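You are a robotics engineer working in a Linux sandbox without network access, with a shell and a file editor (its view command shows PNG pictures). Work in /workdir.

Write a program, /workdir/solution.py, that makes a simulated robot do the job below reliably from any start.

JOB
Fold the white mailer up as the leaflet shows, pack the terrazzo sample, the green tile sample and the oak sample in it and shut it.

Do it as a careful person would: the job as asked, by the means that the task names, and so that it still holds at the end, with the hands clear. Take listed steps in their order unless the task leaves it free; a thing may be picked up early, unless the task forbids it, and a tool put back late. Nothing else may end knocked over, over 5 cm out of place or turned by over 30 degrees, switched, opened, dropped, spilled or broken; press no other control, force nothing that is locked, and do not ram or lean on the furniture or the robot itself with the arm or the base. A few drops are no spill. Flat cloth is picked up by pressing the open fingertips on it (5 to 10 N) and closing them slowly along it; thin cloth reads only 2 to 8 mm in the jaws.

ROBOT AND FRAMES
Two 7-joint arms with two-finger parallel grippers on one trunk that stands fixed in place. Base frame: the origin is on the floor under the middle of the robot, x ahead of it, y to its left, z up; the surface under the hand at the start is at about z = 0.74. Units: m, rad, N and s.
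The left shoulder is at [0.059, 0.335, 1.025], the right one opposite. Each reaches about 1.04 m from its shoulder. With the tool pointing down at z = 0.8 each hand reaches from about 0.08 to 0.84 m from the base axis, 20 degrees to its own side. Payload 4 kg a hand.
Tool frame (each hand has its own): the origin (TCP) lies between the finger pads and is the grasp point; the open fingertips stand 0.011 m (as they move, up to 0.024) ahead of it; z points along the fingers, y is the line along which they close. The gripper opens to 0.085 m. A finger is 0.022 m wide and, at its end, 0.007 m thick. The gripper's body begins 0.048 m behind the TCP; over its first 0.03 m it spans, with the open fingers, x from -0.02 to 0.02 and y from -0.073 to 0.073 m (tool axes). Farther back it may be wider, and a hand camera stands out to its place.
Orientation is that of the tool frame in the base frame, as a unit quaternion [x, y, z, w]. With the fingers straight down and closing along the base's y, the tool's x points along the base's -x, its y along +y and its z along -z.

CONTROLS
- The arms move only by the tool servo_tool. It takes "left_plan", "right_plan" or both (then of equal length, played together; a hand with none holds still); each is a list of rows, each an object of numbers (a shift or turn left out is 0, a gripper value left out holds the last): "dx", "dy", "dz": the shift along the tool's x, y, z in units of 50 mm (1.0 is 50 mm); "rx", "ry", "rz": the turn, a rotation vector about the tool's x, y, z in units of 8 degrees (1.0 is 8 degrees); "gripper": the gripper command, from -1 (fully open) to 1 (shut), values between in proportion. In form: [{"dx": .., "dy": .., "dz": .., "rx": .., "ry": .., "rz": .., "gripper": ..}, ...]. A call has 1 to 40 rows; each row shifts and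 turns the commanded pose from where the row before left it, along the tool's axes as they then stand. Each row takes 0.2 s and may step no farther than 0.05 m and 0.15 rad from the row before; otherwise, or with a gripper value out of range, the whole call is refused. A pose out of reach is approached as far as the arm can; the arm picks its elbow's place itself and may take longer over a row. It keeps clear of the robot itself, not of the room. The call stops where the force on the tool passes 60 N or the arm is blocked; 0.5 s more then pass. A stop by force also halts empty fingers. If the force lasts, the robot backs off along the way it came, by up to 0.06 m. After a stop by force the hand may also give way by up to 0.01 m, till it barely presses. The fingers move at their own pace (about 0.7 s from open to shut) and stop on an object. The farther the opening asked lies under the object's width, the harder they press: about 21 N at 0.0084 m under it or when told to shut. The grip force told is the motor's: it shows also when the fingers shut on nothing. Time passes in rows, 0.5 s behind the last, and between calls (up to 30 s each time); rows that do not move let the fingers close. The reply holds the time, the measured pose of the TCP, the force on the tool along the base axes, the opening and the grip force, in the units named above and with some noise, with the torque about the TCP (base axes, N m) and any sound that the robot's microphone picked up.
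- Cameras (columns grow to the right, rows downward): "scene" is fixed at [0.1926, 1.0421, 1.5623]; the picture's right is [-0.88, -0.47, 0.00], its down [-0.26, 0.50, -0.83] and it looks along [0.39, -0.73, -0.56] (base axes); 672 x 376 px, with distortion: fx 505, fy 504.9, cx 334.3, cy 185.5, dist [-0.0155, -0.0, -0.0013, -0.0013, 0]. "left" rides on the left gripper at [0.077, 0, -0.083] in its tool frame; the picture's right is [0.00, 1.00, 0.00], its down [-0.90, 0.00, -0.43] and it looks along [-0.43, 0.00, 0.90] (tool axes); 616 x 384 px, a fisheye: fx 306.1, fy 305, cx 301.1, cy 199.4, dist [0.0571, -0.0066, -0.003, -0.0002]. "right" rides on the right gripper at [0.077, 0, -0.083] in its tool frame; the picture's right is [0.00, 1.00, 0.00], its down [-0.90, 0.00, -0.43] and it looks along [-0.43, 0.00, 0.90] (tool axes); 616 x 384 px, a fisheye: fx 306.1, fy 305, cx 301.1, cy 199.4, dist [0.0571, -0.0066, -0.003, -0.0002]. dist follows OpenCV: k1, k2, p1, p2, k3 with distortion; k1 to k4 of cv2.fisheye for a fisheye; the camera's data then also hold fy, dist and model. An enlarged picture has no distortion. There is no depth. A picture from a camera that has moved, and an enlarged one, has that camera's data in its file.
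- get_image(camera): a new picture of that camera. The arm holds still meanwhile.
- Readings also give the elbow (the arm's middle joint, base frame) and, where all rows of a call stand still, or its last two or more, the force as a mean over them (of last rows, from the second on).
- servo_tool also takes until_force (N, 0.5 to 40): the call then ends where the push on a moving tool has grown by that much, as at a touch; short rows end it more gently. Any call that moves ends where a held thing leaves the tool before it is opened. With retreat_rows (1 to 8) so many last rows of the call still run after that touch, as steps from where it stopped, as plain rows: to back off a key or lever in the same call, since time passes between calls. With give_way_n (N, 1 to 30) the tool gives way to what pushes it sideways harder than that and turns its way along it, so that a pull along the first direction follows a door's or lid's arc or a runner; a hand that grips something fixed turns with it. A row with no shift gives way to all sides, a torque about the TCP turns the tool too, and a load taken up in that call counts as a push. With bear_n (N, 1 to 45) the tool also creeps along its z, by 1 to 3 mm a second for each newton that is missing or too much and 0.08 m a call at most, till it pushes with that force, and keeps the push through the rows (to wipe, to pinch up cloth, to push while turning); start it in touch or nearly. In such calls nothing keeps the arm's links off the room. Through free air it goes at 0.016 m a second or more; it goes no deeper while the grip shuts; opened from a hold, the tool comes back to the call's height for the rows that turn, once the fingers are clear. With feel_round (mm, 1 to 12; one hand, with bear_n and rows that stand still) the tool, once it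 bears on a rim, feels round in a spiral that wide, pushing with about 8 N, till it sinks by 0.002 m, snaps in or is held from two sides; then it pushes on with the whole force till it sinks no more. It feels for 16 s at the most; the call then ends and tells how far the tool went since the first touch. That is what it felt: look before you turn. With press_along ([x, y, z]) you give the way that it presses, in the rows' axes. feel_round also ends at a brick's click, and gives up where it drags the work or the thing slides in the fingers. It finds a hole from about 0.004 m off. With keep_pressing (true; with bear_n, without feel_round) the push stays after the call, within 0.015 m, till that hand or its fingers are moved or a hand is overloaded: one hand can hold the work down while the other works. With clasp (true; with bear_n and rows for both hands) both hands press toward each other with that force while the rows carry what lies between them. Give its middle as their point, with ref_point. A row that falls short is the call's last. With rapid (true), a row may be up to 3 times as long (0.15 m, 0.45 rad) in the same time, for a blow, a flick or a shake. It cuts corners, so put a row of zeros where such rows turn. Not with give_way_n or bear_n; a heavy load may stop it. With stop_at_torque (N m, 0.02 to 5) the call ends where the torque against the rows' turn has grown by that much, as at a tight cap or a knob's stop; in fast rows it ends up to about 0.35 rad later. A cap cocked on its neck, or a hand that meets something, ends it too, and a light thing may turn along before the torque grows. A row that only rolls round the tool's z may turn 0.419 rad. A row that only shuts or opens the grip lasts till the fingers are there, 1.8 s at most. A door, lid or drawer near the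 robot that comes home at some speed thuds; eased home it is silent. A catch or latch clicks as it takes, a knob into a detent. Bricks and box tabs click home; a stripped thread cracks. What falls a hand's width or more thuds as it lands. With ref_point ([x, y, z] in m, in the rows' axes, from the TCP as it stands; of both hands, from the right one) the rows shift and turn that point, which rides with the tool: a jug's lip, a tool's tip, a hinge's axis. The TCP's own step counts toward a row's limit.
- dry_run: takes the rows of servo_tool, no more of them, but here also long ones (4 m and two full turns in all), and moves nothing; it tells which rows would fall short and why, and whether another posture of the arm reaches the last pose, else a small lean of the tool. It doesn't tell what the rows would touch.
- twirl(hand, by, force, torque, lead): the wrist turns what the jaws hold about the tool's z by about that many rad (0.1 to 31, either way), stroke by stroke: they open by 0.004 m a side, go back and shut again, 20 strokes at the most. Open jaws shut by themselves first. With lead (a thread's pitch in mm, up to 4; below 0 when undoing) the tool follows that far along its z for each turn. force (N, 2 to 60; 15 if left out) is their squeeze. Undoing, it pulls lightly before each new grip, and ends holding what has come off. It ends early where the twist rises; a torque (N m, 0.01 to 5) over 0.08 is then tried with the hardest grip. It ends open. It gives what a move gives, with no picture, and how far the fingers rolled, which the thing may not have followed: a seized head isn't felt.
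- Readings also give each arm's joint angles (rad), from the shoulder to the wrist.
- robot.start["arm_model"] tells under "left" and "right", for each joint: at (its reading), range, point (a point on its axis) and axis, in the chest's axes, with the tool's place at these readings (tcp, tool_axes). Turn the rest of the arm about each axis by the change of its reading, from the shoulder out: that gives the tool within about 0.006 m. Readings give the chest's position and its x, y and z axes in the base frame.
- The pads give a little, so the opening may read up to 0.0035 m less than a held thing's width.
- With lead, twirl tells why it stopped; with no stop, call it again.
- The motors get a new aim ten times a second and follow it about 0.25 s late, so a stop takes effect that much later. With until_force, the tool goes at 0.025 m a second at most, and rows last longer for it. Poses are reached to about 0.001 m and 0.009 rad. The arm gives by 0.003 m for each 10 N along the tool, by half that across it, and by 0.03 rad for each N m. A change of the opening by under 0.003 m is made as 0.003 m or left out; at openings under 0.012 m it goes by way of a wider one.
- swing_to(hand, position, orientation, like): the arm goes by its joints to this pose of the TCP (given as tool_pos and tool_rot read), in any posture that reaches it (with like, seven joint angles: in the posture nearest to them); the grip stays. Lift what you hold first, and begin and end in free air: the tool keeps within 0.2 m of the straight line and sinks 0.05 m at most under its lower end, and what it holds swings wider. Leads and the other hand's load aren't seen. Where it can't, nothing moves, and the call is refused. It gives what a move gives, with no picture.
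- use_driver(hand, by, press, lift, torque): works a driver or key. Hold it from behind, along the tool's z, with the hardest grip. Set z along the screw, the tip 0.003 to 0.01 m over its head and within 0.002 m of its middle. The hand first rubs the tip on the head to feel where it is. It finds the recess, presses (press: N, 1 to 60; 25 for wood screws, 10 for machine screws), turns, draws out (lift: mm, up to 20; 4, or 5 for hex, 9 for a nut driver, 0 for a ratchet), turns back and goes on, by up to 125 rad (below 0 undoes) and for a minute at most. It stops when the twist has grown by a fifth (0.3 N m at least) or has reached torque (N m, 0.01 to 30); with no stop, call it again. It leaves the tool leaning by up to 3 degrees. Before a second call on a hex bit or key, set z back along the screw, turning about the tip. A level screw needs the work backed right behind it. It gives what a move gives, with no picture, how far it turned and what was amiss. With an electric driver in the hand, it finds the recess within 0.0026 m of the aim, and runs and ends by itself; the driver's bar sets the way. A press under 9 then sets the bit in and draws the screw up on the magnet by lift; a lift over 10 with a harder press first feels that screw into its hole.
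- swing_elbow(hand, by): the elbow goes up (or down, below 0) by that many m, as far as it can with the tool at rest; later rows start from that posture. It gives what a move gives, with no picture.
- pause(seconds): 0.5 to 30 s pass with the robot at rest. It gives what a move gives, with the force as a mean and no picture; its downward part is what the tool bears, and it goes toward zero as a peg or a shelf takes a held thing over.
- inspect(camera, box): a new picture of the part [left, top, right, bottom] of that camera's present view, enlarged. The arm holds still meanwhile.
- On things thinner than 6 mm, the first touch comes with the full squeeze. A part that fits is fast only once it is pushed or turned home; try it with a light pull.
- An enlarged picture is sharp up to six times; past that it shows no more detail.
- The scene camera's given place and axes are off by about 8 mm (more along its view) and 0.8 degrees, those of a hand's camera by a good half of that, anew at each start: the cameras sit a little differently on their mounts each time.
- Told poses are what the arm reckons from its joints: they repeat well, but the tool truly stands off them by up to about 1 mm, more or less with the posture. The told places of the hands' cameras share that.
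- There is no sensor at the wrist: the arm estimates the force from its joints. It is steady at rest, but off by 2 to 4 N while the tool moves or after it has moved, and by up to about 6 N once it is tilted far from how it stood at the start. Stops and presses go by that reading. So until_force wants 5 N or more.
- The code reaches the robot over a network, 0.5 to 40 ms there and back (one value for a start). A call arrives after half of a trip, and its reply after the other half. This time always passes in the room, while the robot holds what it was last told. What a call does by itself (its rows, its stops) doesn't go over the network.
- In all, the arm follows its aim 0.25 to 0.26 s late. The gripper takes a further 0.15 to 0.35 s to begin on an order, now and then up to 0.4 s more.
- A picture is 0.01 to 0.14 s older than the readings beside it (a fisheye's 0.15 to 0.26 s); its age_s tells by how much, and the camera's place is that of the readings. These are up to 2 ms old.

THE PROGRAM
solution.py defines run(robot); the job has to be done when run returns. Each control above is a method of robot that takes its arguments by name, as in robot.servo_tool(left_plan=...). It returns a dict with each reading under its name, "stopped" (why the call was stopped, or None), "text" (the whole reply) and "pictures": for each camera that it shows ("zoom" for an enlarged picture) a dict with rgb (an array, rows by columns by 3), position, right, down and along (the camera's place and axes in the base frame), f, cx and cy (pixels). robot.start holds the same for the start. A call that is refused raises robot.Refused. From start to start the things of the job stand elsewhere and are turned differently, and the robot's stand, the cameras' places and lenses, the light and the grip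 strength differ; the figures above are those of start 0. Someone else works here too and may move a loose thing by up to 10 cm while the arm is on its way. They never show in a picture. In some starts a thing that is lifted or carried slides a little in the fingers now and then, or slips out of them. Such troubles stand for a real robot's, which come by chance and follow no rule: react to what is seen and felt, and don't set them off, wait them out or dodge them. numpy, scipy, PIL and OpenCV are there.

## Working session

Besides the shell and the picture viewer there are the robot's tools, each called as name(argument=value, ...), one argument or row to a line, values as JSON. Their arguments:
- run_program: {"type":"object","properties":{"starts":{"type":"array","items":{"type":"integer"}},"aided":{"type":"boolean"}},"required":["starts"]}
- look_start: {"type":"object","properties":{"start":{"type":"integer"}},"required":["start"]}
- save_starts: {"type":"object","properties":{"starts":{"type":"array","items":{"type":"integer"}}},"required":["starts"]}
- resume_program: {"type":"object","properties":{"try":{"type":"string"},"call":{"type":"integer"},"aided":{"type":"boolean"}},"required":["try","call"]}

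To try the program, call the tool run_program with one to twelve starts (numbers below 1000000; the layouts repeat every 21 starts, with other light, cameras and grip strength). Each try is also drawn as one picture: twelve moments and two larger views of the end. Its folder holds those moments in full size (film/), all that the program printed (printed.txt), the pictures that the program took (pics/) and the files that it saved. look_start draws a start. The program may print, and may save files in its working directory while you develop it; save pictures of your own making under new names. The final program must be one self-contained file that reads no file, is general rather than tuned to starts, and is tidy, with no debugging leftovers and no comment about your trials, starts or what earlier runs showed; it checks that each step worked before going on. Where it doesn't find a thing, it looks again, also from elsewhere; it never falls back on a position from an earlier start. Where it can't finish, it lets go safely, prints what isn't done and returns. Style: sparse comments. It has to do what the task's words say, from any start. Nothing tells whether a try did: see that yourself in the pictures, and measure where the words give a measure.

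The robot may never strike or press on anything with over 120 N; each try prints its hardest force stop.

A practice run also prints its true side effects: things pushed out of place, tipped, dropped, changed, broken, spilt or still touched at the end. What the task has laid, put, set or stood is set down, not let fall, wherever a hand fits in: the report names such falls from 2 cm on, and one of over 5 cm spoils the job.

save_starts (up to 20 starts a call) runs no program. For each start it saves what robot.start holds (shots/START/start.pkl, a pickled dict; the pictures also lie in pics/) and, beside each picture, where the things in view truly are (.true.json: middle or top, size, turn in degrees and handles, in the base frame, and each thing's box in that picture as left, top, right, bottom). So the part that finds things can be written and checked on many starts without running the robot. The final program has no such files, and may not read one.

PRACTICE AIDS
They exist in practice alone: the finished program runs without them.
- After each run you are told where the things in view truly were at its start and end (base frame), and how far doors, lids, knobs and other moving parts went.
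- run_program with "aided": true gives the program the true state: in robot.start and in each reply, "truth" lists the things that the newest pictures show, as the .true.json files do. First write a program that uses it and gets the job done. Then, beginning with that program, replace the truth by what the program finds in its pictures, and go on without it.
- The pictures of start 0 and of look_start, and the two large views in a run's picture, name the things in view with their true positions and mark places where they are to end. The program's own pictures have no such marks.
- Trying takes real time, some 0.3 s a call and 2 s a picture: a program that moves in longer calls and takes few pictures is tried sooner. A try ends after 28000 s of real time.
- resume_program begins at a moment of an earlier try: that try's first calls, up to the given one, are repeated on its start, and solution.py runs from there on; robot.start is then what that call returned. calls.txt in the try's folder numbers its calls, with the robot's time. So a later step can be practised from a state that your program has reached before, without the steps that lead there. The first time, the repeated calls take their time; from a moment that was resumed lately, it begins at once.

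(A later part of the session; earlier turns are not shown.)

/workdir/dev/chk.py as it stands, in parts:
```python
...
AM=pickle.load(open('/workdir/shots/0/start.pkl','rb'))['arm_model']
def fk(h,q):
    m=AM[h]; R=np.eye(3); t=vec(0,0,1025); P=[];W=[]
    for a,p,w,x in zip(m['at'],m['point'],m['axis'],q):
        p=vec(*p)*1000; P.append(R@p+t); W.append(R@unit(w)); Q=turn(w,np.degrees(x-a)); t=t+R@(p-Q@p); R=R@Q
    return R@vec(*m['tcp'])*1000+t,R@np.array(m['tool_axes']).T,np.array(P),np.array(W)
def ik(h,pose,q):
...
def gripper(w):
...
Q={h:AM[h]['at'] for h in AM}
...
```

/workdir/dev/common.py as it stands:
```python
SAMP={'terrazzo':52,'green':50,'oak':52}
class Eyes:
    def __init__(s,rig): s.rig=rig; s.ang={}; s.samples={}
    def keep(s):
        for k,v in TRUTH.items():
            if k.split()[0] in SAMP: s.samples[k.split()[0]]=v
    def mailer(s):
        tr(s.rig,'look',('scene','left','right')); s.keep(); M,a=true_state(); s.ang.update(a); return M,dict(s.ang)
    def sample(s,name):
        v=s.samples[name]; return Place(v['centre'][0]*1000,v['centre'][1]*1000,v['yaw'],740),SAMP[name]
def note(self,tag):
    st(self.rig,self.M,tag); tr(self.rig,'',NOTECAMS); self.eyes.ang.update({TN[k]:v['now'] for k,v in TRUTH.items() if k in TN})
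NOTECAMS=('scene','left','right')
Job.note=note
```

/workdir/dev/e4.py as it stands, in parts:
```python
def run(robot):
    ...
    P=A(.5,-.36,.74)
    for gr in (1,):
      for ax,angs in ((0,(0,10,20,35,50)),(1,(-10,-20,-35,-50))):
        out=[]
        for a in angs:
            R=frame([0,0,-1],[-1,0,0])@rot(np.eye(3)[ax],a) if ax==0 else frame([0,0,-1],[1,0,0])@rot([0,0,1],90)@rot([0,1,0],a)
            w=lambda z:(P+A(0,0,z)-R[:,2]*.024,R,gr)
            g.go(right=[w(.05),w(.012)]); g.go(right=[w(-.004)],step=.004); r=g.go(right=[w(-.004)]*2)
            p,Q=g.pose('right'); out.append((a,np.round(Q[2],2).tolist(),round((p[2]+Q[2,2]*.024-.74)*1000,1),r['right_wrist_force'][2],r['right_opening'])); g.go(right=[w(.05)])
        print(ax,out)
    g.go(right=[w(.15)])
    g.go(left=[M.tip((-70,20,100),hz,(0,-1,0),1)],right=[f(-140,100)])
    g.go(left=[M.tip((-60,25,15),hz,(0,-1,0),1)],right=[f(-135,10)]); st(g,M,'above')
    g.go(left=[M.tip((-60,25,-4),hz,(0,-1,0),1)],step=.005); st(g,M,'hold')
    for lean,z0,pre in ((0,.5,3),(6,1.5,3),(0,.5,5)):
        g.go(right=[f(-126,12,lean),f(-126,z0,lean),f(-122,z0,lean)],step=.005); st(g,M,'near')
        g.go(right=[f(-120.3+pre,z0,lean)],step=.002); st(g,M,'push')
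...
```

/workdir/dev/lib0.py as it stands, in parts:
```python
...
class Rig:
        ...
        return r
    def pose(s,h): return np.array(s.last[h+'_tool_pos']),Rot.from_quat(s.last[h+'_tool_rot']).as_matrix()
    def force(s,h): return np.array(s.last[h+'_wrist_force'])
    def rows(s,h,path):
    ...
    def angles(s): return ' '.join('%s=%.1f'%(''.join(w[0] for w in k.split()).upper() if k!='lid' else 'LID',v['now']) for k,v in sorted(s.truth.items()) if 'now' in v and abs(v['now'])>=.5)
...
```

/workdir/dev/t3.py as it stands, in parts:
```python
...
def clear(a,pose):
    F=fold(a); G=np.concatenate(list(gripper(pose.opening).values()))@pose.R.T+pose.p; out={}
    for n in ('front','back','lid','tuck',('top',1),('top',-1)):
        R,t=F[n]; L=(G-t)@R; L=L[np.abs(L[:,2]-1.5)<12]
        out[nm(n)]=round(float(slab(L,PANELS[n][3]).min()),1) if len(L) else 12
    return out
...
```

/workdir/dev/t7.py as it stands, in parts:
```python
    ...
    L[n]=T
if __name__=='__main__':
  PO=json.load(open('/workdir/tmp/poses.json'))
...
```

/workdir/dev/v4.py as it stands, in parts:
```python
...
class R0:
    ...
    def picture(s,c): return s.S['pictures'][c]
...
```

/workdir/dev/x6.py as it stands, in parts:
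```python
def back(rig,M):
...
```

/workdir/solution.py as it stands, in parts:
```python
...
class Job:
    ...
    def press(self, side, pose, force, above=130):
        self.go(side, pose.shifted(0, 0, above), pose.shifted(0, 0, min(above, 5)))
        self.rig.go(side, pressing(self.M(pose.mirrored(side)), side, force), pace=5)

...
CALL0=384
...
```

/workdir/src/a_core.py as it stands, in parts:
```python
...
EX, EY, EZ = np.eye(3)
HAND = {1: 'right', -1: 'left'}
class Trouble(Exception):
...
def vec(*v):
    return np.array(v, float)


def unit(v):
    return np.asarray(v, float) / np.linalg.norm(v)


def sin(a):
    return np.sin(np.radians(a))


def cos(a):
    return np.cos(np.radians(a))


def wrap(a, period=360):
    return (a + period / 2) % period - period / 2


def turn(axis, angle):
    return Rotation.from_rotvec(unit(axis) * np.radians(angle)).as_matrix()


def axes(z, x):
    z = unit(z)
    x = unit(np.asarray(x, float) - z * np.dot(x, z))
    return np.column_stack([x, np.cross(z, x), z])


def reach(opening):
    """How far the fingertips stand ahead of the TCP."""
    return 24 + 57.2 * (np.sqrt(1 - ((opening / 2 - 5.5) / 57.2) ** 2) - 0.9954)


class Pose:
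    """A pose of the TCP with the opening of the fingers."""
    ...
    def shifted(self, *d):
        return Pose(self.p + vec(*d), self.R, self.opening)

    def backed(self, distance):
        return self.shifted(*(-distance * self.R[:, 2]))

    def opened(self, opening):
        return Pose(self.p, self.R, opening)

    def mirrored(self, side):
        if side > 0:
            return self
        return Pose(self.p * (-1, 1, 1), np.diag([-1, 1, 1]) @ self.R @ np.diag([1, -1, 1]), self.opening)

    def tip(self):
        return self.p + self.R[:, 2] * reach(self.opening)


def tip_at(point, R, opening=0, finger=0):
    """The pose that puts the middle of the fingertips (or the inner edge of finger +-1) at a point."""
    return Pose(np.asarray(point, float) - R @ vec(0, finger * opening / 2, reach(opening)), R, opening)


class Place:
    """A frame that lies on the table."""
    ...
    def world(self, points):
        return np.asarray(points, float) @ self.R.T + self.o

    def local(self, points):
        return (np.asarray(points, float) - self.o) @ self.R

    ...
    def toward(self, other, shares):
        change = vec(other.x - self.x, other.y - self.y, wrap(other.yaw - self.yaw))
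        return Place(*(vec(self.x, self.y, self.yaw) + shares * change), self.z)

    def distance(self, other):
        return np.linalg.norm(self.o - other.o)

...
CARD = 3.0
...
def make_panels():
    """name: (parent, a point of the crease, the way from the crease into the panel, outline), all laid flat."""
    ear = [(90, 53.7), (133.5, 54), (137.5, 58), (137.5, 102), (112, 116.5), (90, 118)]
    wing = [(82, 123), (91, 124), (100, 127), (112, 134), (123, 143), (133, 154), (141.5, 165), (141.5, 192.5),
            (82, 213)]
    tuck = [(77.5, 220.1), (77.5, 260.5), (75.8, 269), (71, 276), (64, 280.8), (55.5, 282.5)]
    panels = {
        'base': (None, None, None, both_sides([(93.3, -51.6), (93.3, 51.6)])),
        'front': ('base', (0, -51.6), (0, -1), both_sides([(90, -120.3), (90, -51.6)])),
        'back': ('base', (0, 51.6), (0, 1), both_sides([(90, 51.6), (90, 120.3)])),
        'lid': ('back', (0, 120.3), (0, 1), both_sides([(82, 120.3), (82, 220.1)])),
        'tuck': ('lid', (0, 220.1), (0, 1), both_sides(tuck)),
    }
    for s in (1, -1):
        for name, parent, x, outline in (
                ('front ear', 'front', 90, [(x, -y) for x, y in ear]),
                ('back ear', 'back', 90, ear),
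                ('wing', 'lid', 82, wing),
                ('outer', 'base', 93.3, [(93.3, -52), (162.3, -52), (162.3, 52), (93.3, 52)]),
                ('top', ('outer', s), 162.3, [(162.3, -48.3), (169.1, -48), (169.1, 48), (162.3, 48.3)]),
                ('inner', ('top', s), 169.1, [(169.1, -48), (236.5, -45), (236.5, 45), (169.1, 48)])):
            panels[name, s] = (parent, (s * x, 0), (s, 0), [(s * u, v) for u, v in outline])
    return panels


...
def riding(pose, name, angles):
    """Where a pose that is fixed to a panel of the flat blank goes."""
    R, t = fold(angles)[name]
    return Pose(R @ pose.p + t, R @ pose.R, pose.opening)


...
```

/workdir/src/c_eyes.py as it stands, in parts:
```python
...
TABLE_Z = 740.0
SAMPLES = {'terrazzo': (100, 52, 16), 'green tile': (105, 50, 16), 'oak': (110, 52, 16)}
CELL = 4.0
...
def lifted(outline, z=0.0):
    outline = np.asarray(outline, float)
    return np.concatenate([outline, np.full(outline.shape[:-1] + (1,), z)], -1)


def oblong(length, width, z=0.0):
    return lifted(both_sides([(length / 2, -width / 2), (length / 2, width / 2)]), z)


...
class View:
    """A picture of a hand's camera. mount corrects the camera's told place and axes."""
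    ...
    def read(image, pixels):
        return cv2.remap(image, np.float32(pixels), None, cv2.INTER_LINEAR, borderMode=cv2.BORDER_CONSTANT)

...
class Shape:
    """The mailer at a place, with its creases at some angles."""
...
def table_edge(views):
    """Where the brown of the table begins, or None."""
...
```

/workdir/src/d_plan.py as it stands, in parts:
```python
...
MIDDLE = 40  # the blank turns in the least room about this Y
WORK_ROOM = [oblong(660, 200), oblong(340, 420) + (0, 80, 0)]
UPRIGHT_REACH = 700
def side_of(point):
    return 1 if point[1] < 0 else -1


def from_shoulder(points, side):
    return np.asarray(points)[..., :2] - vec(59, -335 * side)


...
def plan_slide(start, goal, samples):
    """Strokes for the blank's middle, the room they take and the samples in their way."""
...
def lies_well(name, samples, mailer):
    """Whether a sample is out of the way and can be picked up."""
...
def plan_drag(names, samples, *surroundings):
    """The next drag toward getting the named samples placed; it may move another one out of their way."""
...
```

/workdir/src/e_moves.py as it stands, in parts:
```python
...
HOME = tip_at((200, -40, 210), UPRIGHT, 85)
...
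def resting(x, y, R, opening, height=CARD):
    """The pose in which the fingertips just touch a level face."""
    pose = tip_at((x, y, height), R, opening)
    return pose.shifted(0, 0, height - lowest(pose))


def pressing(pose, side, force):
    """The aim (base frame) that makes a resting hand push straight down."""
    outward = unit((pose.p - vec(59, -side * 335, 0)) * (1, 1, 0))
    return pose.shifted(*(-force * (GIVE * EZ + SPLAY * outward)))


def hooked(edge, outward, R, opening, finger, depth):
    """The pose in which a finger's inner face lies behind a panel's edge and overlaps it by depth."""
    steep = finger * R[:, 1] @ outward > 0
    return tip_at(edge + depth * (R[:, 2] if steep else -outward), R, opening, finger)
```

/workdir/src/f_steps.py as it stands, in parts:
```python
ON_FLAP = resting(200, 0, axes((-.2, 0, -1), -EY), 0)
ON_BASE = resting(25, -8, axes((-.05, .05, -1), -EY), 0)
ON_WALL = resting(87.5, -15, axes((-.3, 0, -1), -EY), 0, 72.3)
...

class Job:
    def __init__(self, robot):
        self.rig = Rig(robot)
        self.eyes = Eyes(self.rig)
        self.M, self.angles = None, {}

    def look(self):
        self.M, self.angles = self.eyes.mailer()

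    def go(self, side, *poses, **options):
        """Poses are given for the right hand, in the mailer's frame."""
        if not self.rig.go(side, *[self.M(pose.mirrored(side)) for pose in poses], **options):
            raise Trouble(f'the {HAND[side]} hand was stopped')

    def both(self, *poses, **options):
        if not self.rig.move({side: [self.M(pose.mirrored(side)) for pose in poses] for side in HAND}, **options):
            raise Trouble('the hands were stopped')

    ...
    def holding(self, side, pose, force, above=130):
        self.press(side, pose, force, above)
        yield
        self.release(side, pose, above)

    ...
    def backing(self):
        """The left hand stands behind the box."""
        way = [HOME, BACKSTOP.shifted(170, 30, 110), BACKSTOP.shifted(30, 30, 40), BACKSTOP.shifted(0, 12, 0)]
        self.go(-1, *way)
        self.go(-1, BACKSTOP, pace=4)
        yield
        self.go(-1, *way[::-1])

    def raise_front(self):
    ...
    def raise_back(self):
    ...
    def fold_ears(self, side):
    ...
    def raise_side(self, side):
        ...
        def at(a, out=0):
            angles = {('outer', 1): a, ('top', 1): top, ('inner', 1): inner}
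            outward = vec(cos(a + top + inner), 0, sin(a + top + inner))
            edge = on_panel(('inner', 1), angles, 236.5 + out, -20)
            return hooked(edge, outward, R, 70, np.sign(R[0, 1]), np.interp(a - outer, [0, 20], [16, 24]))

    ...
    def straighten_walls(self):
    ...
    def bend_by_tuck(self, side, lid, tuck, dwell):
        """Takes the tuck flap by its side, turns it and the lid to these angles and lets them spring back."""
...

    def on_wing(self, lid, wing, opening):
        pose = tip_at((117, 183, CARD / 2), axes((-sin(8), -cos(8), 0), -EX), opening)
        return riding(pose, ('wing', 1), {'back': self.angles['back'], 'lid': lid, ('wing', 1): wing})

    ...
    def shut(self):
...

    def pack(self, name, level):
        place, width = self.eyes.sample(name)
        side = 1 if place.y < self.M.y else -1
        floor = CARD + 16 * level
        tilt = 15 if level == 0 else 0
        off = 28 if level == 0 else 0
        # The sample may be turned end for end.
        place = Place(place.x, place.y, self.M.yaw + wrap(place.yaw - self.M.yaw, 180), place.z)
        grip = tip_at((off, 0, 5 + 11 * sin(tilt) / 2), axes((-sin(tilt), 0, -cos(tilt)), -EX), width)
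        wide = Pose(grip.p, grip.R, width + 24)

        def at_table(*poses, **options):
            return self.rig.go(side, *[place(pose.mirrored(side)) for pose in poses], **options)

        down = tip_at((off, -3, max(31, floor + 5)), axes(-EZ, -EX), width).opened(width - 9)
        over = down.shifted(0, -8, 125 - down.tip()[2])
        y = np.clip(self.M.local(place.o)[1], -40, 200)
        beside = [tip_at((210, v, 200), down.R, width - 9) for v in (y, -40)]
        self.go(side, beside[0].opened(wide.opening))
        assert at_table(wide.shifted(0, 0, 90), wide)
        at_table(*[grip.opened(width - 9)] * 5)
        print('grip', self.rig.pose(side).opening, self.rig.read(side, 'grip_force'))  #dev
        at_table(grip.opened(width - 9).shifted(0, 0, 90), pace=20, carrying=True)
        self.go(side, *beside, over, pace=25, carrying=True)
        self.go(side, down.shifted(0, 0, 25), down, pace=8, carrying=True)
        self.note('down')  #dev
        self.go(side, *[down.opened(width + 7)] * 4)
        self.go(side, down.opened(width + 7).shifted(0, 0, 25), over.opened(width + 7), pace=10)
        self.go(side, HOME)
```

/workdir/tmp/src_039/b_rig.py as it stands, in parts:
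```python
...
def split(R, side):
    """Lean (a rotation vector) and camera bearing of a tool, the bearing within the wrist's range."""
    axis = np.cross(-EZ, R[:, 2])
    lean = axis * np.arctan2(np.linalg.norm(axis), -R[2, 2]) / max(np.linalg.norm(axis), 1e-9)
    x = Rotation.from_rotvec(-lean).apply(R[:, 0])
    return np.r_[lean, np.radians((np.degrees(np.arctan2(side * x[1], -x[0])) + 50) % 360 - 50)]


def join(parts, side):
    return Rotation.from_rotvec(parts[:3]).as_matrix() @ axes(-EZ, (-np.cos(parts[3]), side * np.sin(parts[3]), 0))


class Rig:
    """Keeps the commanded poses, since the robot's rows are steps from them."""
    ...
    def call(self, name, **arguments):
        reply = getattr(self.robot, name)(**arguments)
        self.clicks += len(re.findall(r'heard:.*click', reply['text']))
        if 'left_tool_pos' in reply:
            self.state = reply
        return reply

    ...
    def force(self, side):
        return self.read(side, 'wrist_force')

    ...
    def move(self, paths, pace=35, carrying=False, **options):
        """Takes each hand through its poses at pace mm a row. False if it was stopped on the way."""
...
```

```bash
cd /workdir && python3 - <<'P'
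s=open('src/f_steps.py').read()
a=s.index("class Job:"); b=s.index("    def go(self, side")
s=s[:a]+'''class Hands:
    """The folding moves. M is the mailer's place and angles are those of its creases, as last seen."""

    def __init__(self, robot):
        self.rig = Rig(robot)
        self.M, self.angles = None, {}

'''+s[b:s.index("    def pack(self")].rstrip()+'\n'
open('src/f_steps.py','w').write(s)
P
cat > src/g_job.py <<'P'


# ---------------------------------------------------------------- the job

AHEAD = Place(0, 0, -90, TABLE_Z)
LOOKING_BACK = tip_at((200, 600, 320), axes(-EZ, EY), 85)
OVERVIEWS = [tip_at((210, 490, 440), axes((0, .14, -1), -EY), 85),
             tip_at((340, 560, 380), axes((.1, .35, -1), -EY), 85),
             tip_at((150, 450, 380), axes((-.1, -.1, -1), -EY), 85)]
LOOKS = [tip_at((230, 10, 240), axes((-sin(40), 0, -cos(40)), -EY), 85),
         tip_at((130, -30, 235), axes((-.25, .14, -1), -EY), 85)]


class Job(Hands):
    def __init__(self, robot):
        super().__init__(robot)
        self.eyes = Eyes(self.rig)
        self.edge, self.samples = None, {}

    def views_from(self, place, *poses, sides=HAND):
        views = []
        for pose in poses:
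            self.rig.move({side: [place(pose.mirrored(side))] for side in sides})
            views += self.eyes.views(sides)
        return views

    def first_look(self):
        for pose in OVERVIEWS:
            views = self.views_from(AHEAD, LOOKING_BACK, pose)
            self.edge = table_edge(views)
            if self.edge and self.eyes.blank(views, calibrate=True):
                self.record('first', views)  #dev
                return
        raise Trouble("the blank or the table's edge was not found")

    def survey(self):
        views = []
        for pose in OVERVIEWS:
            views += self.views_from(AHEAD, pose)
            blank = self.eyes.blank(views)
            self.samples = {name: self.eyes.sample(name, views, blank) for name in SAMPLES}
            if blank and all(self.samples.values()):
                self.M = blank.place
                self.record('survey', views)  #dev
                return
        raise Trouble('the blank or a sample was not found')

    def drag(self, ways, height, still_there):
        """Presses fingertips on a flat thing and takes it along, if it is still where it was seen."""
        poses = {}
        for side, way in ways.items():
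            far = max(from_shoulder(way, side), key=np.linalg.norm)
            lean = np.degrees(np.arcsin(np.clip((np.linalg.norm(far) - 660) / 325, 0, .62)))
            R = axes(lifted(unit(far)) * sin(lean) - EZ * cos(lean), EX)
            poses[side] = [resting(*point[:2], R, 0, TABLE_Z + height) for point in way]

        def over(pose, up):
            return pose.backed(up * .7).shifted(0, 0, up * .3)

        self.rig.move({side: [over(way[0], 220).opened(85), over(way[0], 130).opened(85)] for side, way in poses.items()})
        if still_there(self.eyes.views(ways)):
            self.rig.move({side: [over(way[0], 130), over(way[0], 6)] for side, way in poses.items()}, pace=25)
            self.rig.move({side: [pressing(way[0], side, 14)] for side, way in poses.items()}, pace=4)
            self.feel('pressed')  #dev
            self.rig.move({side: [pressing(pose, side, 14) for pose in way] for side, way in poses.items()}, pace=12)
            self.feel('dragged')  #dev
            self.rig.move({side: [way[-1].shifted(0, 0, 5), over(way[-1], 220)] for side, way in poses.items()})

    def slide_blank(self, stroke):
        across = -90 - stroke[0].toward(stroke[-1], .5).yaw

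        def still_there(views):
            seen, match = fit(views, Shape(self.M, {}), {}, (10, 5, 2))
            print('   still', match, seen.place.distance(self.M))  #dev
            return match > .5 and seen.place.distance(self.M) < 12

        self.drag({side: [place.world(turn(EZ, across) @ (100 * side * EX)) for place in stroke] for side in HAND},
                  CARD, still_there)

    def drag_sample(self, name, goal):
        place = self.samples[name]

        def still_there(views):
            seen = self.eyes.sample(name, views, Shape(self.M, self.angles))
            return seen and seen.distance(place) < 12

        print('drag', name, place.o, goal.o)  #dev
        self.drag({side_of(place.o): [place.o, goal.o]}, SAMPLES[name][2], still_there)

    def arrange(self):
        """Brings the blank square to the table's edge, its front wall overhanging, and the samples within reach."""
        goal = Place(np.clip(480, self.edge + 62, self.edge + 85), 0, -90, TABLE_Z)
        for _ in range(16):
            self.survey()
            if self.M.distance(goal) < 10 and abs(wrap(self.M.yaw - goal.yaw)) < 3:
                swept, names = [], [name for name in SAMPLES if not lies_well(name, self.samples, self.M)]
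                if not names:
                    return
            else:
                strokes, swept, names = plan_slide(self.M, goal, self.samples)
                if not names:
                    self.slide_blank(strokes[0])
                    continue
            blank = [self.M.world(panel) for panel in BLANK]
            self.drag_sample(*plan_drag(names, self.samples, goal, blank, swept, self.edge))
        raise Trouble('the blank and the samples could not be laid out')

    def calibrate(self):
        views = self.views_from(self.M, tip_at((140, 90, 190), axes(-EZ, EY), 85), LOOKS[1].shifted(0, 0, -40), LOOKS[0])
        self.M = self.eyes.blank(views, calibrate=True).place
        self.record('calibrated', views)  #dev
        self.both(HOME)

    def look(self, sides=HAND):
        views = self.views_from(self.M, *LOOKS, sides=sides)
        self.rig.move({side: [self.M(HOME.mirrored(side))] for side in sides})
        self.record('look', views)  #dev
        self.cheat()  #dev

    def gripping(self, name, place):
        """The hand's pose on a sample, with its camera clear of the lid and of its own forearm."""
        side = side_of(place.o)

        def awkward(pose):
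            bearing = np.degrees(split(pose.R, side)[3])
            camera = self.M.local(pose.p + 100 * pose.R[:, 0])
            return 1000 * (not 5 < bearing < 290) + max(0, 130 - np.hypot(side * camera[0] - 140, camera[1] - 80)) + bearing / 50

        return min((place(tip_at((0, 0, 6), axes(-EZ, end * EX), SAMPLES[name][1])) for end in (1, -1)), key=awkward)

    def pack(self, name, level):
        place, width = self.samples[name], SAMPLES[name][1]
        side = side_of(place.o)
        grip = self.gripping(name, place).opened(85)
        self.rig.go(side, grip.shifted(0, 0, 200), grip.shifted(0, 0, 80))
        views = self.eyes.views([side])
        place = self.eyes.sample(name, views, Shape(self.M, self.angles))
        self.record('hover', views)  #dev
        grip = self.gripping(name, place).opened(width + 26)
        self.rig.go(side, grip.shifted(0, 0, 30), grip, pace=15)
        grip = grip.opened(width - 9)
        self.rig.go(side, *[grip] * 6)
        print('grip', self.rig.pose(side).opening, self.rig.read(side, 'grip_force'))  #dev
        R = axes(-EZ, -EX)
        here = self.M.local(place.o) * (side, 1, 1)
        down = tip_at((0, -3, max(25, CARD + 16 * level + 7)), R, width).opened(width - 9)
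        beside = tip_at((300, -8, 45), R, width).opened(width - 9)
        outward = self.M.R @ EX * side * max(0, 300 - here[0])
        self.rig.go(side, grip.shifted(0, 0, 40), grip.shifted(*outward).shifted(0, 0, 40), self.M(beside.mirrored(side)),
                    pace=20, carrying=True)
        views = self.eyes.views([side])
        held = self.eyes.sample(name, views, Shape(self.M, self.angles), 55)
        print('held', held and (self.M.local(held.o), held.yaw - self.M.yaw), self.rig.pose(side).opening)  #dev
        self.record('held', views)  #dev
        self.go(side, beside.shifted(-60, 0, 60), beside.shifted(-300, 0, 60), pace=20, carrying=True)
        self.go(side, down.shifted(0, 0, 25), down, pace=8, carrying=True)
        self.note('down')  #dev
        self.go(side, *[down.opened(width + 7)] * 4)
        self.go(side, down.opened(width + 7).shifted(0, 0, 25), beside.shifted(-300, 0, 80).opened(width + 7), pace=10)
        self.go(side, HOME)

    def fold_up(self):
        self.raise_front()
        self.look()
        self.raise_back()
        self.look()
        for side in HAND:
            self.fold_ears(side)
            self.look()
        for side in HAND:
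            with self.holding(-side, ON_BASE, 25):
                self.curl_side(side)
                self.look([side])
                self.raise_side(side)
            self.look()
            with self.holding(-side, *((ON_FLAP, 30) if side > 0 else (ON_WALL, 15))):
                if side > 0:
                    self.straighten_walls()
                    self.note('straight')  #dev
                print('click', self.roll_side(side))
            self.look()

    def fill(self):
        with self.holding(-1, ON_WALL, 15):
            self.bend_by_tuck(1, -45, 0, 4)
        self.look()
        for level, name in enumerate(SAMPLES):
            self.pack(name, level)
            self.look()

    def close(self):
        self.fold_wings()
        self.look()
        with self.backing():
            self.bend_by_tuck(1, self.angles['lid'], 92, 8)
            self.look([1])
            self.shut()
        self.look()


def run(robot):
    job = Job(robot)
    job.first_look()
    job.arrange()
    job.calibrate()
    job.fold_up()
    job.fill()
    job.close()
P
cat > dev/dev.py <<'P'

# ================= dev harness
import builtins, pickle, traceback
_log=open('log.txt','w')
def print(*a):
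    _log.write(' '.join(map(str,a))+'\n'); _log.flush()
np.set_printoptions(precision=1,suppress=True,linewidth=200)
TRUTH={}; NCALL=[0]; LOOKLOG=[]
_call=Rig.call
def call(self,name,**a):
    r=_call(self,name,**a); NCALL[0]+=1
    if name=='get_image':
        for k in (r.get('truth') or []): TRUTH[k['name'].replace('white mailer ','')]=k
    elif name=='servo_tool': TRUTH['stale']=1
    bad=[l for l in r['text'].split('\n') if 'out of reach' in l or 'sound' in l or 'hear' in l or 'click' in l]
    if r['stopped'] or bad: print('   !! call',NCALL[0]+CALL0,name,r['stopped'],bad)
    return r
Rig.call=call
_vinit=View.__init__
def vinit(self,picture,side,mount):
    _vinit(self,picture,side,mount); self.call=NCALL[0]+CALL0
    self.meta={k:v for k,v in picture.items() if k!='rgb'}; self.png=cv2.imencode('.png',picture['rgb'])[1]
View.__init__=vinit
_vf=Job.views_from
def vf(self,*a,**k):
    TRUTH.clear(); return _vf(self,*a,**k)
Job.views_from=vf
TN={'front wall':'front','back wall':'back','lid':'lid','tuck flap':'tuck'}
for s,h in HAND.items():
    for a,b in (('front ear','front ear'),('back ear','back ear'),('lid wing','wing'),('outer wall','outer'),('wall top','top'),('inner wall','inner')): TN[h+' '+a]=(b,s)
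PIV={'back wall':(0,51.6),'front wall':(0,-51.6),'left outer wall':(-93.3,0),'right outer wall':(93.3,0)}
def nm(n): return n if isinstance(n,str) else {'front ear':'fe','back ear':'be'}.get(n[0],n[0])+'RL'[n[1]<0]
KNOWN={}
def true_state():
    T=TRUTH; P=[]; Q=[]; m=T.get('white mailer')
    if m: P.append((0,0)); Q.append(m['centre'][:2])
    for k,v in PIV.items():
        if k in T: P.append(v); Q.append(T[k]['pivot'][:2])
    KNOWN.update({TN[k]:v['now'] for k,v in T.items() if k in TN})
    if len(P)<2-bool(m): return None,dict(KNOWN)
    P=np.array(P,float); Q=np.array(Q)*1000; p=P-P.mean(0); q=Q-Q.mean(0)
    a=np.degrees(np.arctan2((p[:,0]*q[:,1]-p[:,1]*q[:,0]).sum(),(p*q).sum()))
    if m: a=m['yaw']+(np.clip(wrap(a-m['yaw']),-.45,.45) if len(P)>2 else 0)
    t=Q.mean(0)-turn(EZ,a)[:2,:2]@P.mean(0)
    return Place(t[0],t[1],a,740),dict(KNOWN)
def angs(A):
    o=[]
    for k in ('front','back','lid','tuck'):
        if abs(A.get(k,0))>=1: o.append('%s=%.0f'%(k[0] if k in('front','back') else k,A[k]))
    for k,t in (('front ear','fe'),('back ear','be'),('outer','o'),('top','t'),('inner','i'),('wing','w')):
        if max(abs(A.get((k,s),0)) for s in HAND)>=1: o.append('%s=%.0f/%.0f'%(t,A.get((k,1),0),A.get((k,-1),0)))
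    return ' '.join(o)
def pl(M): return M and '(%.1f %.1f %.1f)'%(M.x,M.y,M.yaw)
def feel(self,tag):
    rig=self.rig; M=self.M
    print('#%d %.0fs'%(NCALL[0]+CALL0,rig.state['time_s']),tag,*['| %s %s o%.0f F%s j%s'%(HAND[s][0],M.local(rig.pose(s).tip()),rig.pose(s).opening,(M.R.T@rig.force(s)).round().astype(int),np.degrees(rig.read(s,'joint angles')[4:]).round().astype(int)) for s in HAND])
def note(self,tag):
    feel(self,tag)
    if NOTECAMS and self.rig.robot.start.get('truth') is not None:
        TRUTH.clear()
        for c in NOTECAMS: self.rig.picture(c)
        M,A=true_state(); print('      T',pl(M),angs(A),'tilt',TRUTH.get('white mailer',{}).get('tilt'))
def record(self,tag,views):
    M,A=true_state(); S={k:(v['centre'],v['yaw'],v['tilt']) for k,v in TRUTH.items() if 'sample' in k}
    print('#%d %.0fs'%(NCALL[0]+CALL0,self.rig.state['time_s']),tag.upper(),'est',pl(self.M),'true',pl(M),angs(A),*(['%s%s'%(k[0],np.r_[np.array(v[0])*1000,v[1:]].round().astype(int)) for k,v in S.items()] if tag in('survey','hover','held') or A.get('lid',0)<-5 else []))
    if tag in('first','calibrated'): print('   mounts',self.eyes.mounts,'edge',self.edge)
    with open('looks.pkl','ab') as f:
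        pickle.dump(dict(tag=tag,call=NCALL[0]+CALL0,views=[(v.side,v.meta,v.png) for v in views],est=self.M and (self.M.x,self.M.y,self.M.yaw),angles=dict(self.angles),
            true=M and (M.x,M.y,M.yaw),true_angles=A,seen=list(TRUTH),samples=S,mounts={s:m.copy() for s,m in self.eyes.mounts.items()},white=dict(self.eyes.white),edge=self.edge,
            places={k:p and (p.x,p.y,p.yaw) for k,p in self.samples.items()}),f)
def cheat(self):
    M,self.angles=true_state(); self.M=M or self.M
NOTECAMS=('scene','right')
Job.note=note; Job.feel=feel; Job.record=record; Job.cheat=cheat
_run=run
def run(robot):
    try: main(robot)
    except Exception: print(traceback.format_exc())
def main(robot): _run(robot)
P
echo > dev/common.py; echo > dev/x0.py
cat > dev/mock.py <<'P'
# runs the folding sequence on a mock robot: reach, wrist ranges, low footprint, hand-hand distance
from chk import *
import chk
class Mock:
    def __init__(s):
        s.P={h:Pose(vec(*AM[h]['tcp'])*1000+(0,0,1025),np.array(AM[h]['tool_axes']).T,85) for h in AM}; s.q={h:np.array(AM[h]['at']) for h in AM}; s.t=0; s.start=s.reply(); s.log=[]; s.tag=''
    def reply(s):
        r={'text':'heard: click','stopped':None,'time_s':s.t}
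        for h,p in s.P.items(): r.update({h+'_tool_pos':p.p/1000,h+'_tool_rot':Rotation.from_matrix(p.R).as_quat(),h+'_opening':p.opening/1000,h+'_wrist_force':np.zeros(3),h+'_grip_force':20})
        return r
    def pause(s,seconds): s.t+=seconds; return s.reply()
    def servo_tool(s,**k):
        plans={h:k[h+'_plan'] for h in AM if h+'_plan' in k}; n=len(next(iter(plans.values()))); assert 1<=n<=40
        for i in range(n):
            for h,pl in plans.items():
                r=pl[i]; p=s.P[h]; d=vec(r['dx'],r['dy'],r['dz'])*50; w=vec(r['rx'],r['ry'],r['rz'])*8
                assert np.linalg.norm(d)<=50 and np.linalg.norm(w)<=8.59,(d,w)
                s.P[h]=Pose(p.p+p.R@d,p.R@Rotation.from_rotvec(w,degrees=True).as_matrix(),42.5*(1-r['gripper']))
            s.log.append((s.tag,dict(s.P),set(plans)))
        s.t+=.2*n+.5; return s.reply()
def wrapm(name,after=None):
    f=getattr(Job,name)
    def g(self,*a,**k):
        old=self.rig.robot.tag; self.rig.robot.tag=name+str(a[0] if a else ''); r=f(self,*a,**k); self.rig.robot.tag=old
        if after: self.angles.update(after(*a))
        return r
    setattr(Job,name,g)
for n,f in dict(raise_front=lambda:{'front':85},raise_back=lambda:{'back':80},fold_ears=lambda s:{('front ear',s):87,('back ear',s):87},
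   curl_side=lambda s:{('outer',s):0,('top',s):1,('inner',s):34},raise_side=lambda s:{('outer',s):40},straighten_walls=lambda:{'front':85,'back':85},
   roll_side=lambda s:{('outer',s):90,('top',s):93,('inner',s):86,'back':89,'front':89},bend_by_tuck=lambda s,l,t,d:{'lid':-20} if l<0 else {'tuck':49},
   fold_wings=lambda:{'lid':23,('wing',1):84,('wing',-1):84},shut=None,pack=None).items(): wrapm(n,f)
Job.note=Job.feel=Job.record=Job.cheat=lambda *a:None
Eyes.views=lambda s,sides=HAND:[]
def analyse(log,M,every=2):
    q={h:np.array(AM[h]['at']) for h in AM}; res={}; low=[]
    for i,(tag,P,moved) in enumerate(log):
        if i%every: continue
        R=res.setdefault(tag,dict(miss=0,j4=999,j6=0,j6min=999,j7=0,hands=999)); G={}
        for h in AM:
            G[h]=np.concatenate([v[::3] for v in gripper(P[h].opening).values()])@P[h].R.T+P[h].p
            if h in moved or i==0:
                q[h],e=ik(h,P[h],q[h]); d=np.degrees(q[h]); R['miss']=max(R['miss'],e); R['j4']=min(R['j4'],d[3]); R['j6']=max(R['j6'],abs(d[5])); R['j6min']=min(R['j6min'],d[5]); R['j7']=max(R['j7'],abs(d[6]))
            L=M.local(G[h])
            if not tag.startswith('pack'): low.append(L[L[:,2]<24])
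        R['hands']=min(R['hands'],cKDTree(G['left'][::3]).query(G['right'][::3])[0].min())
    for t,R in res.items(): print('%-18s'%t,' '.join('%s %.0f'%kv for kv in R.items()))
    return np.concatenate(low)
if __name__=='__main__':
    M=Place(float(sys.argv[1]),0,-90,740); r=Mock(); J=Job(r); J.M=M
    J.samples={'terrazzo':Place(700,-230,20,740),'green tile':Place(600,-420,70,740),'oak':Place(700,300,-50,740)}
    Eyes.sample=staticmethod(lambda n,*a:J.samples[n])
    J.views_from(AHEAD,LOOKING_BACK,*OVERVIEWS,OVERVIEWS[0]); J.both(HOME)
    J.fold_up(); J.fill(); J.close(); print('time',r.t)
    low=analyse(r.log,M,3)
    for x0 in range(120,360,20):
        m=(abs(low[:,0])>=x0)&(abs(low[:,0])<x0+20)
        if m.any(): print(x0,'Y %.0f..%.0f zmin %.0f'%(low[m,1].min(),low[m,1].max(),low[m,2].min()))
    print(low[:,1].max())
P
cd dev && time python3 mock.py 497; python3 -c "
from chk import *
print(np.degrees(AM['right']['range']))"
```

```text
click True
click True
[[-175.  175.]
 [-126.  126.]
 [-175.  175.]
 [   2.  145.]
 [-175.  175.]
 [-117.  117.]
 [-175.  175.]]Traceback (most recent call last):
  File "/workdir/dev/mock.py", line 53, in <module>
    J.fold_up(); J.fill(); J.close(); print('time',r.t)
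                 ~~~~~~^^
  File "<string>", line 1134, in fill
  File "/workdir/dev/mock.py", line 24, in g
    old=self.rig.robot.tag; self.rig.robot.tag=name+str(a[0] if a else ''); r=f(self,*a,**k); self.rig.robot.tag=old
                                                                              ~^^^^^^^^^^^^^
  File "<string>", line 888, in bend_by_tuck
KeyError: 'lid'

real	0m1.102s
user	0m0.878s
sys	0m0.147s
```

```bash
cd /workdir && sed -i 's/self.M, self.angles = None, {}/self.M, self.angles = None, dict.fromkeys(list(PANELS)[1:], 0)/' src/f_steps.py && sed -i 's/    M,self.angles=true_state(); self.M=M or self.M/    M,A=true_state(); self.angles.update(A); self.M=M or self.M/' dev/dev.py && cd dev && time python3 mock.py 497; wc -l ../src/*
```

```text
click True
click True
grip 43.0 20.0
held (array([230., 203.,   0.]), 110) 43.0
grip 41.0 20.0
held (array([420., 103.,   0.]), 160) 41.0
grip 43.0 20.0
held (array([-300.,  203.,    0.]), 40) 43.0
time 653.5000000000003
                   miss 0 j4 37 j6 100 j6min 30 j7 165 hands 101
raise_front        miss 0 j4 82 j6 65 j6min 18 j7 142 hands 27
raise_back         miss 0 j4 43 j6 85 j6min 33 j7 164 hands 34
fold_ears1         miss 0 j4 85 j6 60 j6min 20 j7 152 hands 206
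fold_ears-1        miss 0 j4 85 j6 61 j6min 22 j7 148 hands 204
curl_side1         miss 0 j4 103 j6 55 j6min 35 j7 145 hands 106
raise_side1        miss 0 j4 101 j6 57 j6min 27 j7 164 hands 2
straighten_walls   miss 0 j4 44 j6 86 j6min 43 j7 135 hands 146
roll_side1         miss 0 j4 106 j6 56 j6min 29 j7 132 hands 171
curl_side-1        miss 0 j4 103 j6 54 j6min 32 j7 155 hands 105
raise_side-1       miss 0 j4 101 j6 56 j6min 26 j7 164 hands 3
roll_side-1        miss 0 j4 106 j6 50 j6min -1 j7 144 hands 58
bend_by_tuck1      miss 97 j4 71 j6 91 j6min 41 j7 175 hands 93
packterrazzo       miss 0 j4 37 j6 93 j6min 56 j7 123 hands 40
packgreen tile     miss 0 j4 73 j6 77 j6min 50 j7 137 hands 39
packoak            miss 0 j4 41 j6 90 j6min 45 j7 142 hands 40
fold_wings         miss 0 j4 48 j6 94 j6min 34 j7 164 hands 32
shut               miss 0 j4 51 j6 98 j6min 48 j7 124 hands 24
120 Y -102..216 zmin 7
140 Y -102..102 zmin 6
160 Y -103..103 zmin 4
180 Y -40..73 zmin -19
200 Y -40..74 zmin -20
220 Y -103..103 zmin -1
240 Y -106..106 zmin -1
260 Y -42..42 zmin 17
280 Y -42..78 zmin 18
228.56103524185707
  178 ../src/a_core.py
  103 ../src/b_rig.py
  276 ../src/c_eyes.py
   99 ../src/d_plan.py
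   29 ../src/e_moves.py
  258 ../src/f_steps.py
  208 ../src/g_job.py
 1151 total
real	0m8.155s
user	0m8.237s
sys	0m0.052s
```

```bash
cd /workdir && grep -A6 "def on_tuck" runs/036*/solution.py; cat > dev/t10.py <<'P'
from mock import *
M=Place(497,0,-90,740); r=Mock(); J=Job(r); J.M=M; J.both(HOME); J.angles.update({'front':80,'back':80,('outer',1):0,('top',1):1,('inner',1):34})
J.press(-1,ON_BASE,0); n=len(r.log); J.raise_side(1)
for tag,P,_ in r.log[n::2]:
    G={h:{k:v@P[h].R.T+P[h].p for k,v in gripper(P[h].opening).items()} for h in AM}
    d=min((cKDTree(a).query(b)[0].min(),k,l) for k,a in G['left'].items() for l,b in G['right'].items())
    if d[0]<25: print(M.local(P['right'].tip()),d)
P
cd dev; python3 t10.py
```

```text
    def on_tuck(self, lid, tuck, opening):
        """The pose that has the tuck flap between the fingers, from its side."""
        pose = tip_at((52, 250, CARD / 2), axes((-cos(20), -sin(20), 0), EY), opening)
        return riding(pose, 'tuck', {**self.angles, 'lid': lid, 'tuck': tuck})

    def bend_by_tuck(self, side, lid, tuck, dwell):
        """Takes the tuck flap by its side, turns it and the lid to these angles and lets them spring back."""
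[ 46.9 -20.  137.8] (np.float64(11.747334949297127), 'body', 'pad+1')
[ 31.9 -20.  134. ] (np.float64(0.44786502420214086), 'body', 'pad+1')
```

```bash
cd /workdir && python3 - <<'P'
s=open('src/f_steps.py').read()
s=s.replace("return hooked(edge, outward, R, 70, np.sign(R[0, 1])","return hooked(edge, outward, R, 48, np.sign(R[0, 1])")
a=s.index("    def on_tuck"); b=s.index("    def on_wing")
s=s[:a]+'''    def bend_by_tuck(self, point, R, lid, tuck, dwell):
        """Takes the tuck flap from its side, turns it and the lid to these angles and lets them spring back."""
        def at(angles, opening):
            return riding(tip_at((*point, CARD / 2), R, opening), 'tuck', {**self.angles, 'lid': angles[0], 'tuck': angles[1]})

        start, end = vec(self.angles['lid'], self.angles['tuck']), vec(lid, tuck)
        rest = np.where(abs(end - start) > 12, .62 * (end - 12 * np.sign(end)), start)
        self.go(1, at(start, 60).backed(70), at(start, 60))
        self.go(1, *[at(start, 0)] * 5)
        self.go(1, *[at(angles, 0) for angles in np.linspace(start, end, 20)], pace=10)
        self.note('bent')  #dev
        self.rig.pause(dwell)
        self.go(1, *[at(angles, 0) for angles in np.linspace(end, rest, 10)], pace=10)
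        self.go(1, *[at(rest, 30)] * 4, at(rest, 30).backed(70), HOME)

    def lay_lid_back(self):
        with self.holding(-1, ON_WALL, 15):
            self.bend_by_tuck((52, 250), axes((-cos(20), -sin(20), 0), EY), -45, 0, 4)

    def crease_tuck(self):
        self.bend_by_tuck((56, 258), axes(-EX, -EY), self.angles['lid'], 92, 8)

'''+s[b:]
open('src/f_steps.py','w').write(s)
s=open('src/g_job.py').read()
s=s.replace('''        with self.holding(-1, ON_WALL, 15):
            self.bend_by_tuck(1, -45, 0, 4)
''','''        self.lay_lid_back()
''').replace("self.bend_by_tuck(1, self.angles['lid'], 92, 8)","self.crease_tuck()")
open('src/g_job.py','w').write(s)
s=open('src/d_plan.py').read()
s=s.replace("[oblong(660, 200), oblong(340, 420) + (0, 80, 0)]","[oblong(620, 230), oblong(320, 420) + (0, 80, 0)]")
open('src/d_plan.py','w').write(s)
s=open('dev/mock.py').read()
s=s.replace("bend_by_tuck=lambda s,l,t,d:{'lid':-20} if l<0 else {'tuck':49},","lay_lid_back=lambda:{'lid':-20},crease_tuck=lambda:{'tuck':49},")
open('dev/mock.py','w').write(s)
P
cd dev && python3 mock.py 465 | grep miss; cd ..; dev/b x0.py 0
```

```text
                   miss 0 j4 46 j6 97 j6min 25 j7 165 hands 101
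raise_front        miss 0 j4 88 j6 62 j6min 18 j7 142 hands 27
raise_back         miss 0 j4 55 j6 79 j6min 29 j7 164 hands 34
fold_ears1         miss 0 j4 92 j6 57 j6min 16 j7 153 hands 206
fold_ears-1        miss 0 j4 92 j6 58 j6min 18 j7 151 hands 204
curl_side1         miss 0 j4 109 j6 53 j6min 31 j7 141 hands 106
raise_side1        miss 0 j4 107 j6 55 j6min 23 j7 164 hands 18
straighten_walls   miss 0 j4 55 j6 81 j6min 43 j7 134 hands 146
roll_side1         miss 0 j4 111 j6 53 j6min 27 j7 133 hands 171
curl_side-1        miss 0 j4 109 j6 51 j6min 27 j7 154 hands 105
raise_side-1       miss 0 j4 107 j6 54 j6min 22 j7 164 hands 17
roll_side-1        miss 0 j4 111 j6 48 j6min -4 j7 145 hands 59
lay_lid_back       miss 0 j4 60 j6 77 j6min 32 j7 147 hands 128
packterrazzo       miss 0 j4 42 j6 89 j6min 54 j7 134 hands 44
packgreen tile     miss 0 j4 73 j6 75 j6min 46 j7 125 hands 44
packoak            miss 0 j4 45 j6 85 j6min 43 j7 131 hands 42
fold_wings         miss 0 j4 59 j6 89 j6min 33 j7 165 hands 32
crease_tuck        miss 0 j4 104 j6 63 j6min 37 j7 130 hands 84
shut               miss 0 j4 59 j6 92 j6min 47 j7 134 hands 23
```

run_program(
  starts=[8,1],
  aided=true,
)

```text
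start 8: the program ran to its end; ended at 256 s after 129 calls; force stops 0; side effects: none; picture: runs/040_start8/film.png
truly, at the start (base frame, m): white mailer middle [0.545, 0.001, 0.741], turned -82.0 degrees; terrazzo sample middle [0.824, -0.17, 0.748], turned 51.0 degrees; white mailer inside top [0.549, 0.001, 0.743], turned -82.0 degrees; green tile sample middle [0.622, -0.301, 0.748], turned 170.0 degrees; oak sample middle [0.793, 0.312, 0.748], turned 171.0 degrees; white mailer right inner wall middle [0.575, -0.2, 0.741], turned to -0.0 degrees (shut 90.0, open 0.0); white mailer right wall top middle [0.569, -0.163, 0.741], turned to -0.0 degrees (shut 90.0, open 0.0); white mailer right front ear middle [0.478, -0.123, 0.741], turned to -0.0 degrees (shut 90.0, open 0.0); white mailer right outer wall middle [0.564, -0.126, 0.741], turned to -0.0 degrees (shut 90.0, open 0.0); white mailer left front ear middle [0.445, 0.1, 0.741], turned to -0.0 degrees (shut 90.0, open 0.0); white mailer left inner wall middle [0.516, 0.201, 0.741], turned to -0.0 degrees (shut 90.0, open 0.0); white mailer left wall top middle [0.521, 0.165, 0.741], turned to -0.0 degrees (shut 90.0, open 0.0); white mailer left outer wall middle [0.526, 0.127, 0.741], turned to -0.0 degrees (shut 90.0, open 0.0); white mailer right back ear middle [0.645, -0.098, 0.741], turned to 0.0 degrees (shut 90.0, open 0.0); white mailer front wall middle [0.46, -0.012, 0.741], turned to -0.0 degrees (shut 90.0, open 0.0); white mailer left back ear middle [0.612, 0.124, 0.741], turned to 0.0 degrees (shut 90.0, open 0.0)
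truly, at the end (base frame, m): white mailer middle [0.504, -0.001, 0.742], turned -88.0 degrees; terrazzo sample middle [0.824, -0.17, 0.748], turned 51.0 degrees; white mailer inside top [0.508, -0.001, 0.743], turned -88.0 degrees; green tile sample middle [0.623, -0.363, 0.748], turned 170.0 degrees; oak sample middle [0.793, 0.312, 0.748], turned 171.0 degrees; white mailer left lid wing middle [0.669, 0.113, 0.742], turned to 0.0 degrees (shut 90.0, open 0.0); white mailer left back ear middle [0.584, 0.115, 0.742], turned to 0.0 degrees (shut 90.0, open 0.0); white mailer left inner wall middle [0.496, 0.202, 0.742], turned to 0.0 degrees (shut 90.0, open 0.0); white mailer tuck flap middle [0.755, 0.009, 0.742], turned to -0.0 degrees (shut 90.0, open 0.0); white mailer left wall top middle [0.497, 0.165, 0.742], turned to 0.0 degrees (shut 90.0, open 0.0); white mailer lid middle [0.674, 0.006, 0.742], turned to -0.0 degrees (shut 90.0, open 0.0); white mailer left outer wall middle [0.499, 0.127, 0.742], turned to -0.0 degrees (shut 90.0, open 0.0); white mailer back wall middle [0.59, 0.003, 0.742], turned to 0.0 degrees (shut 90.0, open 0.0); white mailer left front ear middle [0.415, 0.109, 0.742], turned to 0.0 degrees (shut 90.0, open 0.0); white mailer right inner wall middle [0.512, -0.203, 0.742], turned to 0.0 degrees (shut 90.0, open 0.0)
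truly, parts that move: white mailer right inner wall turns from 90 (shut) to 0 (open) degrees: -0 at the start, -0 to -0 on the way, 0 at the end; white mailer right wall top turns from 90 (shut) to 0 (open) degrees: -0 at the start, -0 to -0 on the way, 0 at the end; white mailer right front ear turns from 90 (shut) to 0 (open) degrees: -0 at the start, -0 to -0 on the way, 0 at the end; white mailer right outer wall turns from 90 (shut) to 0 (open) degrees: -0 at the start, -0 to -0 on the way, -0 at the end; white mailer left front ear turns from 90 (shut) to 0 (open) degrees: -0 at the start, -0 to -0 on the way, 0 at the end; white mailer left inner wall turns from 90 (shut) to 0 (open) degrees: -0 at the start, -0 to -0 on the way, 0 at the end; white mailer left wall top turns from 90 (shut) to 0 (open) degrees: -0 at the start, -0 to -0 on the way, 0 at the end; white mailer left outer wall turns from 90 (shut) to 0 (open) degrees: -0 at the start, -0 to -0 on the way, -0 at the end

start 1: the program ran to its end; ended at 163 s after 200 calls; force stops 0; side effects: none; picture: runs/040_start1/film.png
truly, at the start (base frame, m): white mailer middle [0.689, -0.111, 0.741], turned 106.0 degrees; terrazzo sample middle [0.622, -0.355, 0.748], turned 89.0 degrees; white mailer inside top [0.685, -0.112, 0.743], turned 106.0 degrees; green tile sample middle [0.822, -0.39, 0.748], turned 72.0 degrees; oak sample middle [0.826, 0.3, 0.748], turned -129.0 degrees; white mailer left lid wing middle [0.556, -0.261, 0.741], turned to 0.0 degrees (shut 90.0, open 0.0); white mailer left back ear middle [0.639, -0.243, 0.741], turned to 0.0 degrees (shut 90.0, open 0.0); white mailer tuck flap middle [0.448, -0.181, 0.741], turned to -0.0 degrees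 (shut 90.0, open 0.0); white mailer lid middle [0.525, -0.159, 0.741], turned to -0.0 degrees (shut 90.0, open 0.0); white mailer back wall middle [0.606, -0.135, 0.741], turned to -0.0 degrees (shut 90.0, open 0.0); white mailer left wall top middle [0.735, -0.271, 0.741], turned to -0.0 degrees (shut 90.0, open 0.0); white mailer left inner wall middle [0.745, -0.306, 0.741], turned to -0.0 degrees (shut 90.0, open 0.0); white mailer left outer wall middle [0.724, -0.234, 0.741], turned to -0.0 degrees (shut 90.0, open 0.0); white mailer right lid wing middle [0.496, -0.055, 0.741], turned to 0.0 degrees (shut 90.0, open 0.0); white mailer right inner wall middle [0.633, 0.084, 0.741], turned to -0.0 degrees (shut 90.0, open 0.0); white mailer right back ear middle [0.576, -0.026, 0.741], turned to 0.0 degrees (shut 90.0, open 0.0)
truly, at the end (base frame, m): white mailer middle [0.689, -0.111, 0.741], turned 106.0 degrees; terrazzo sample middle [0.622, -0.355, 0.748], turned 89.0 degrees; white mailer inside top [0.685, -0.112, 0.743], turned 106.0 degrees; green tile sample middle [0.822, -0.39, 0.748], turned 72.0 degrees; oak sample middle [0.826, 0.3, 0.748], turned -129.0 degrees; white mailer right inner wall middle [0.633, 0.084, 0.741], turned to -0.0 degrees (shut 90.0, open 0.0); white mailer right wall top middle [0.643, 0.048, 0.741], turned to -0.0 degrees (shut 90.0, open 0.0); white mailer right back ear middle [0.576, -0.026, 0.741], turned to 0.0 degrees (shut 90.0, open 0.0); white mailer right outer wall middle [0.653, 0.012, 0.741], turned to -0.0 degrees (shut 90.0, open 0.0); white mailer lid middle [0.525, -0.159, 0.741], turned to -0.0 degrees (shut 90.0, open 0.0); white mailer left lid wing middle [0.556, -0.261, 0.741], turned to 0.0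 degrees (shut 90.0, open 0.0); white mailer tuck flap middle [0.448, -0.181, 0.741], turned to -0.0 degrees (shut 90.0, open 0.0); white mailer right lid wing middle [0.496, -0.055, 0.741], turned to 0.0 degrees (shut 90.0, open 0.0); white mailer back wall middle [0.606, -0.135, 0.741], turned to -0.0 degrees (shut 90.0, open 0.0); white mailer left back ear middle [0.639, -0.243, 0.741], turned to 0.0 degrees (shut 90.0, open 0.0); white mailer right front ear middle [0.739, 0.02, 0.741], turned to -0.0 degrees (shut 90.0, open 0.0)
truly, parts that move: white mailer left lid wing turns from 90 (shut) to 0 (open) degrees: 0 at the start, 0 to 0 on the way, 0 at the end; white mailer left back ear turns from 90 (shut) to 0 (open) degrees: 0 at the start, 0 to 0 on the way, 0 at the end; white mailer tuck flap turns from 90 (shut) to 0 (open) degrees: -0 at the start, -0 to -0 on the way, -0 at the end; white mailer lid turns from 90 (shut) to 0 (open) degrees: -0 at the start, -0 to -0 on the way, -0 at the end; white mailer back wall turns from 90 (shut) to 0 (open) degrees: -0 at the start, -0 to -0 on the way, -0 at the end; white mailer left wall top turns from 90 (shut) to 0 (open) degrees: -0 at the start, -0 to -0 on the way, -0 at the end; white mailer left inner wall turns from 90 (shut) to 0 (open) degrees: -0 at the start, -0 to -0 on the way, -0 at the end; white mailer left outer wall turns from 90 (shut) to 0 (open) degrees: -0 at the start, -0 to -0 on the way, -0 at the end
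```

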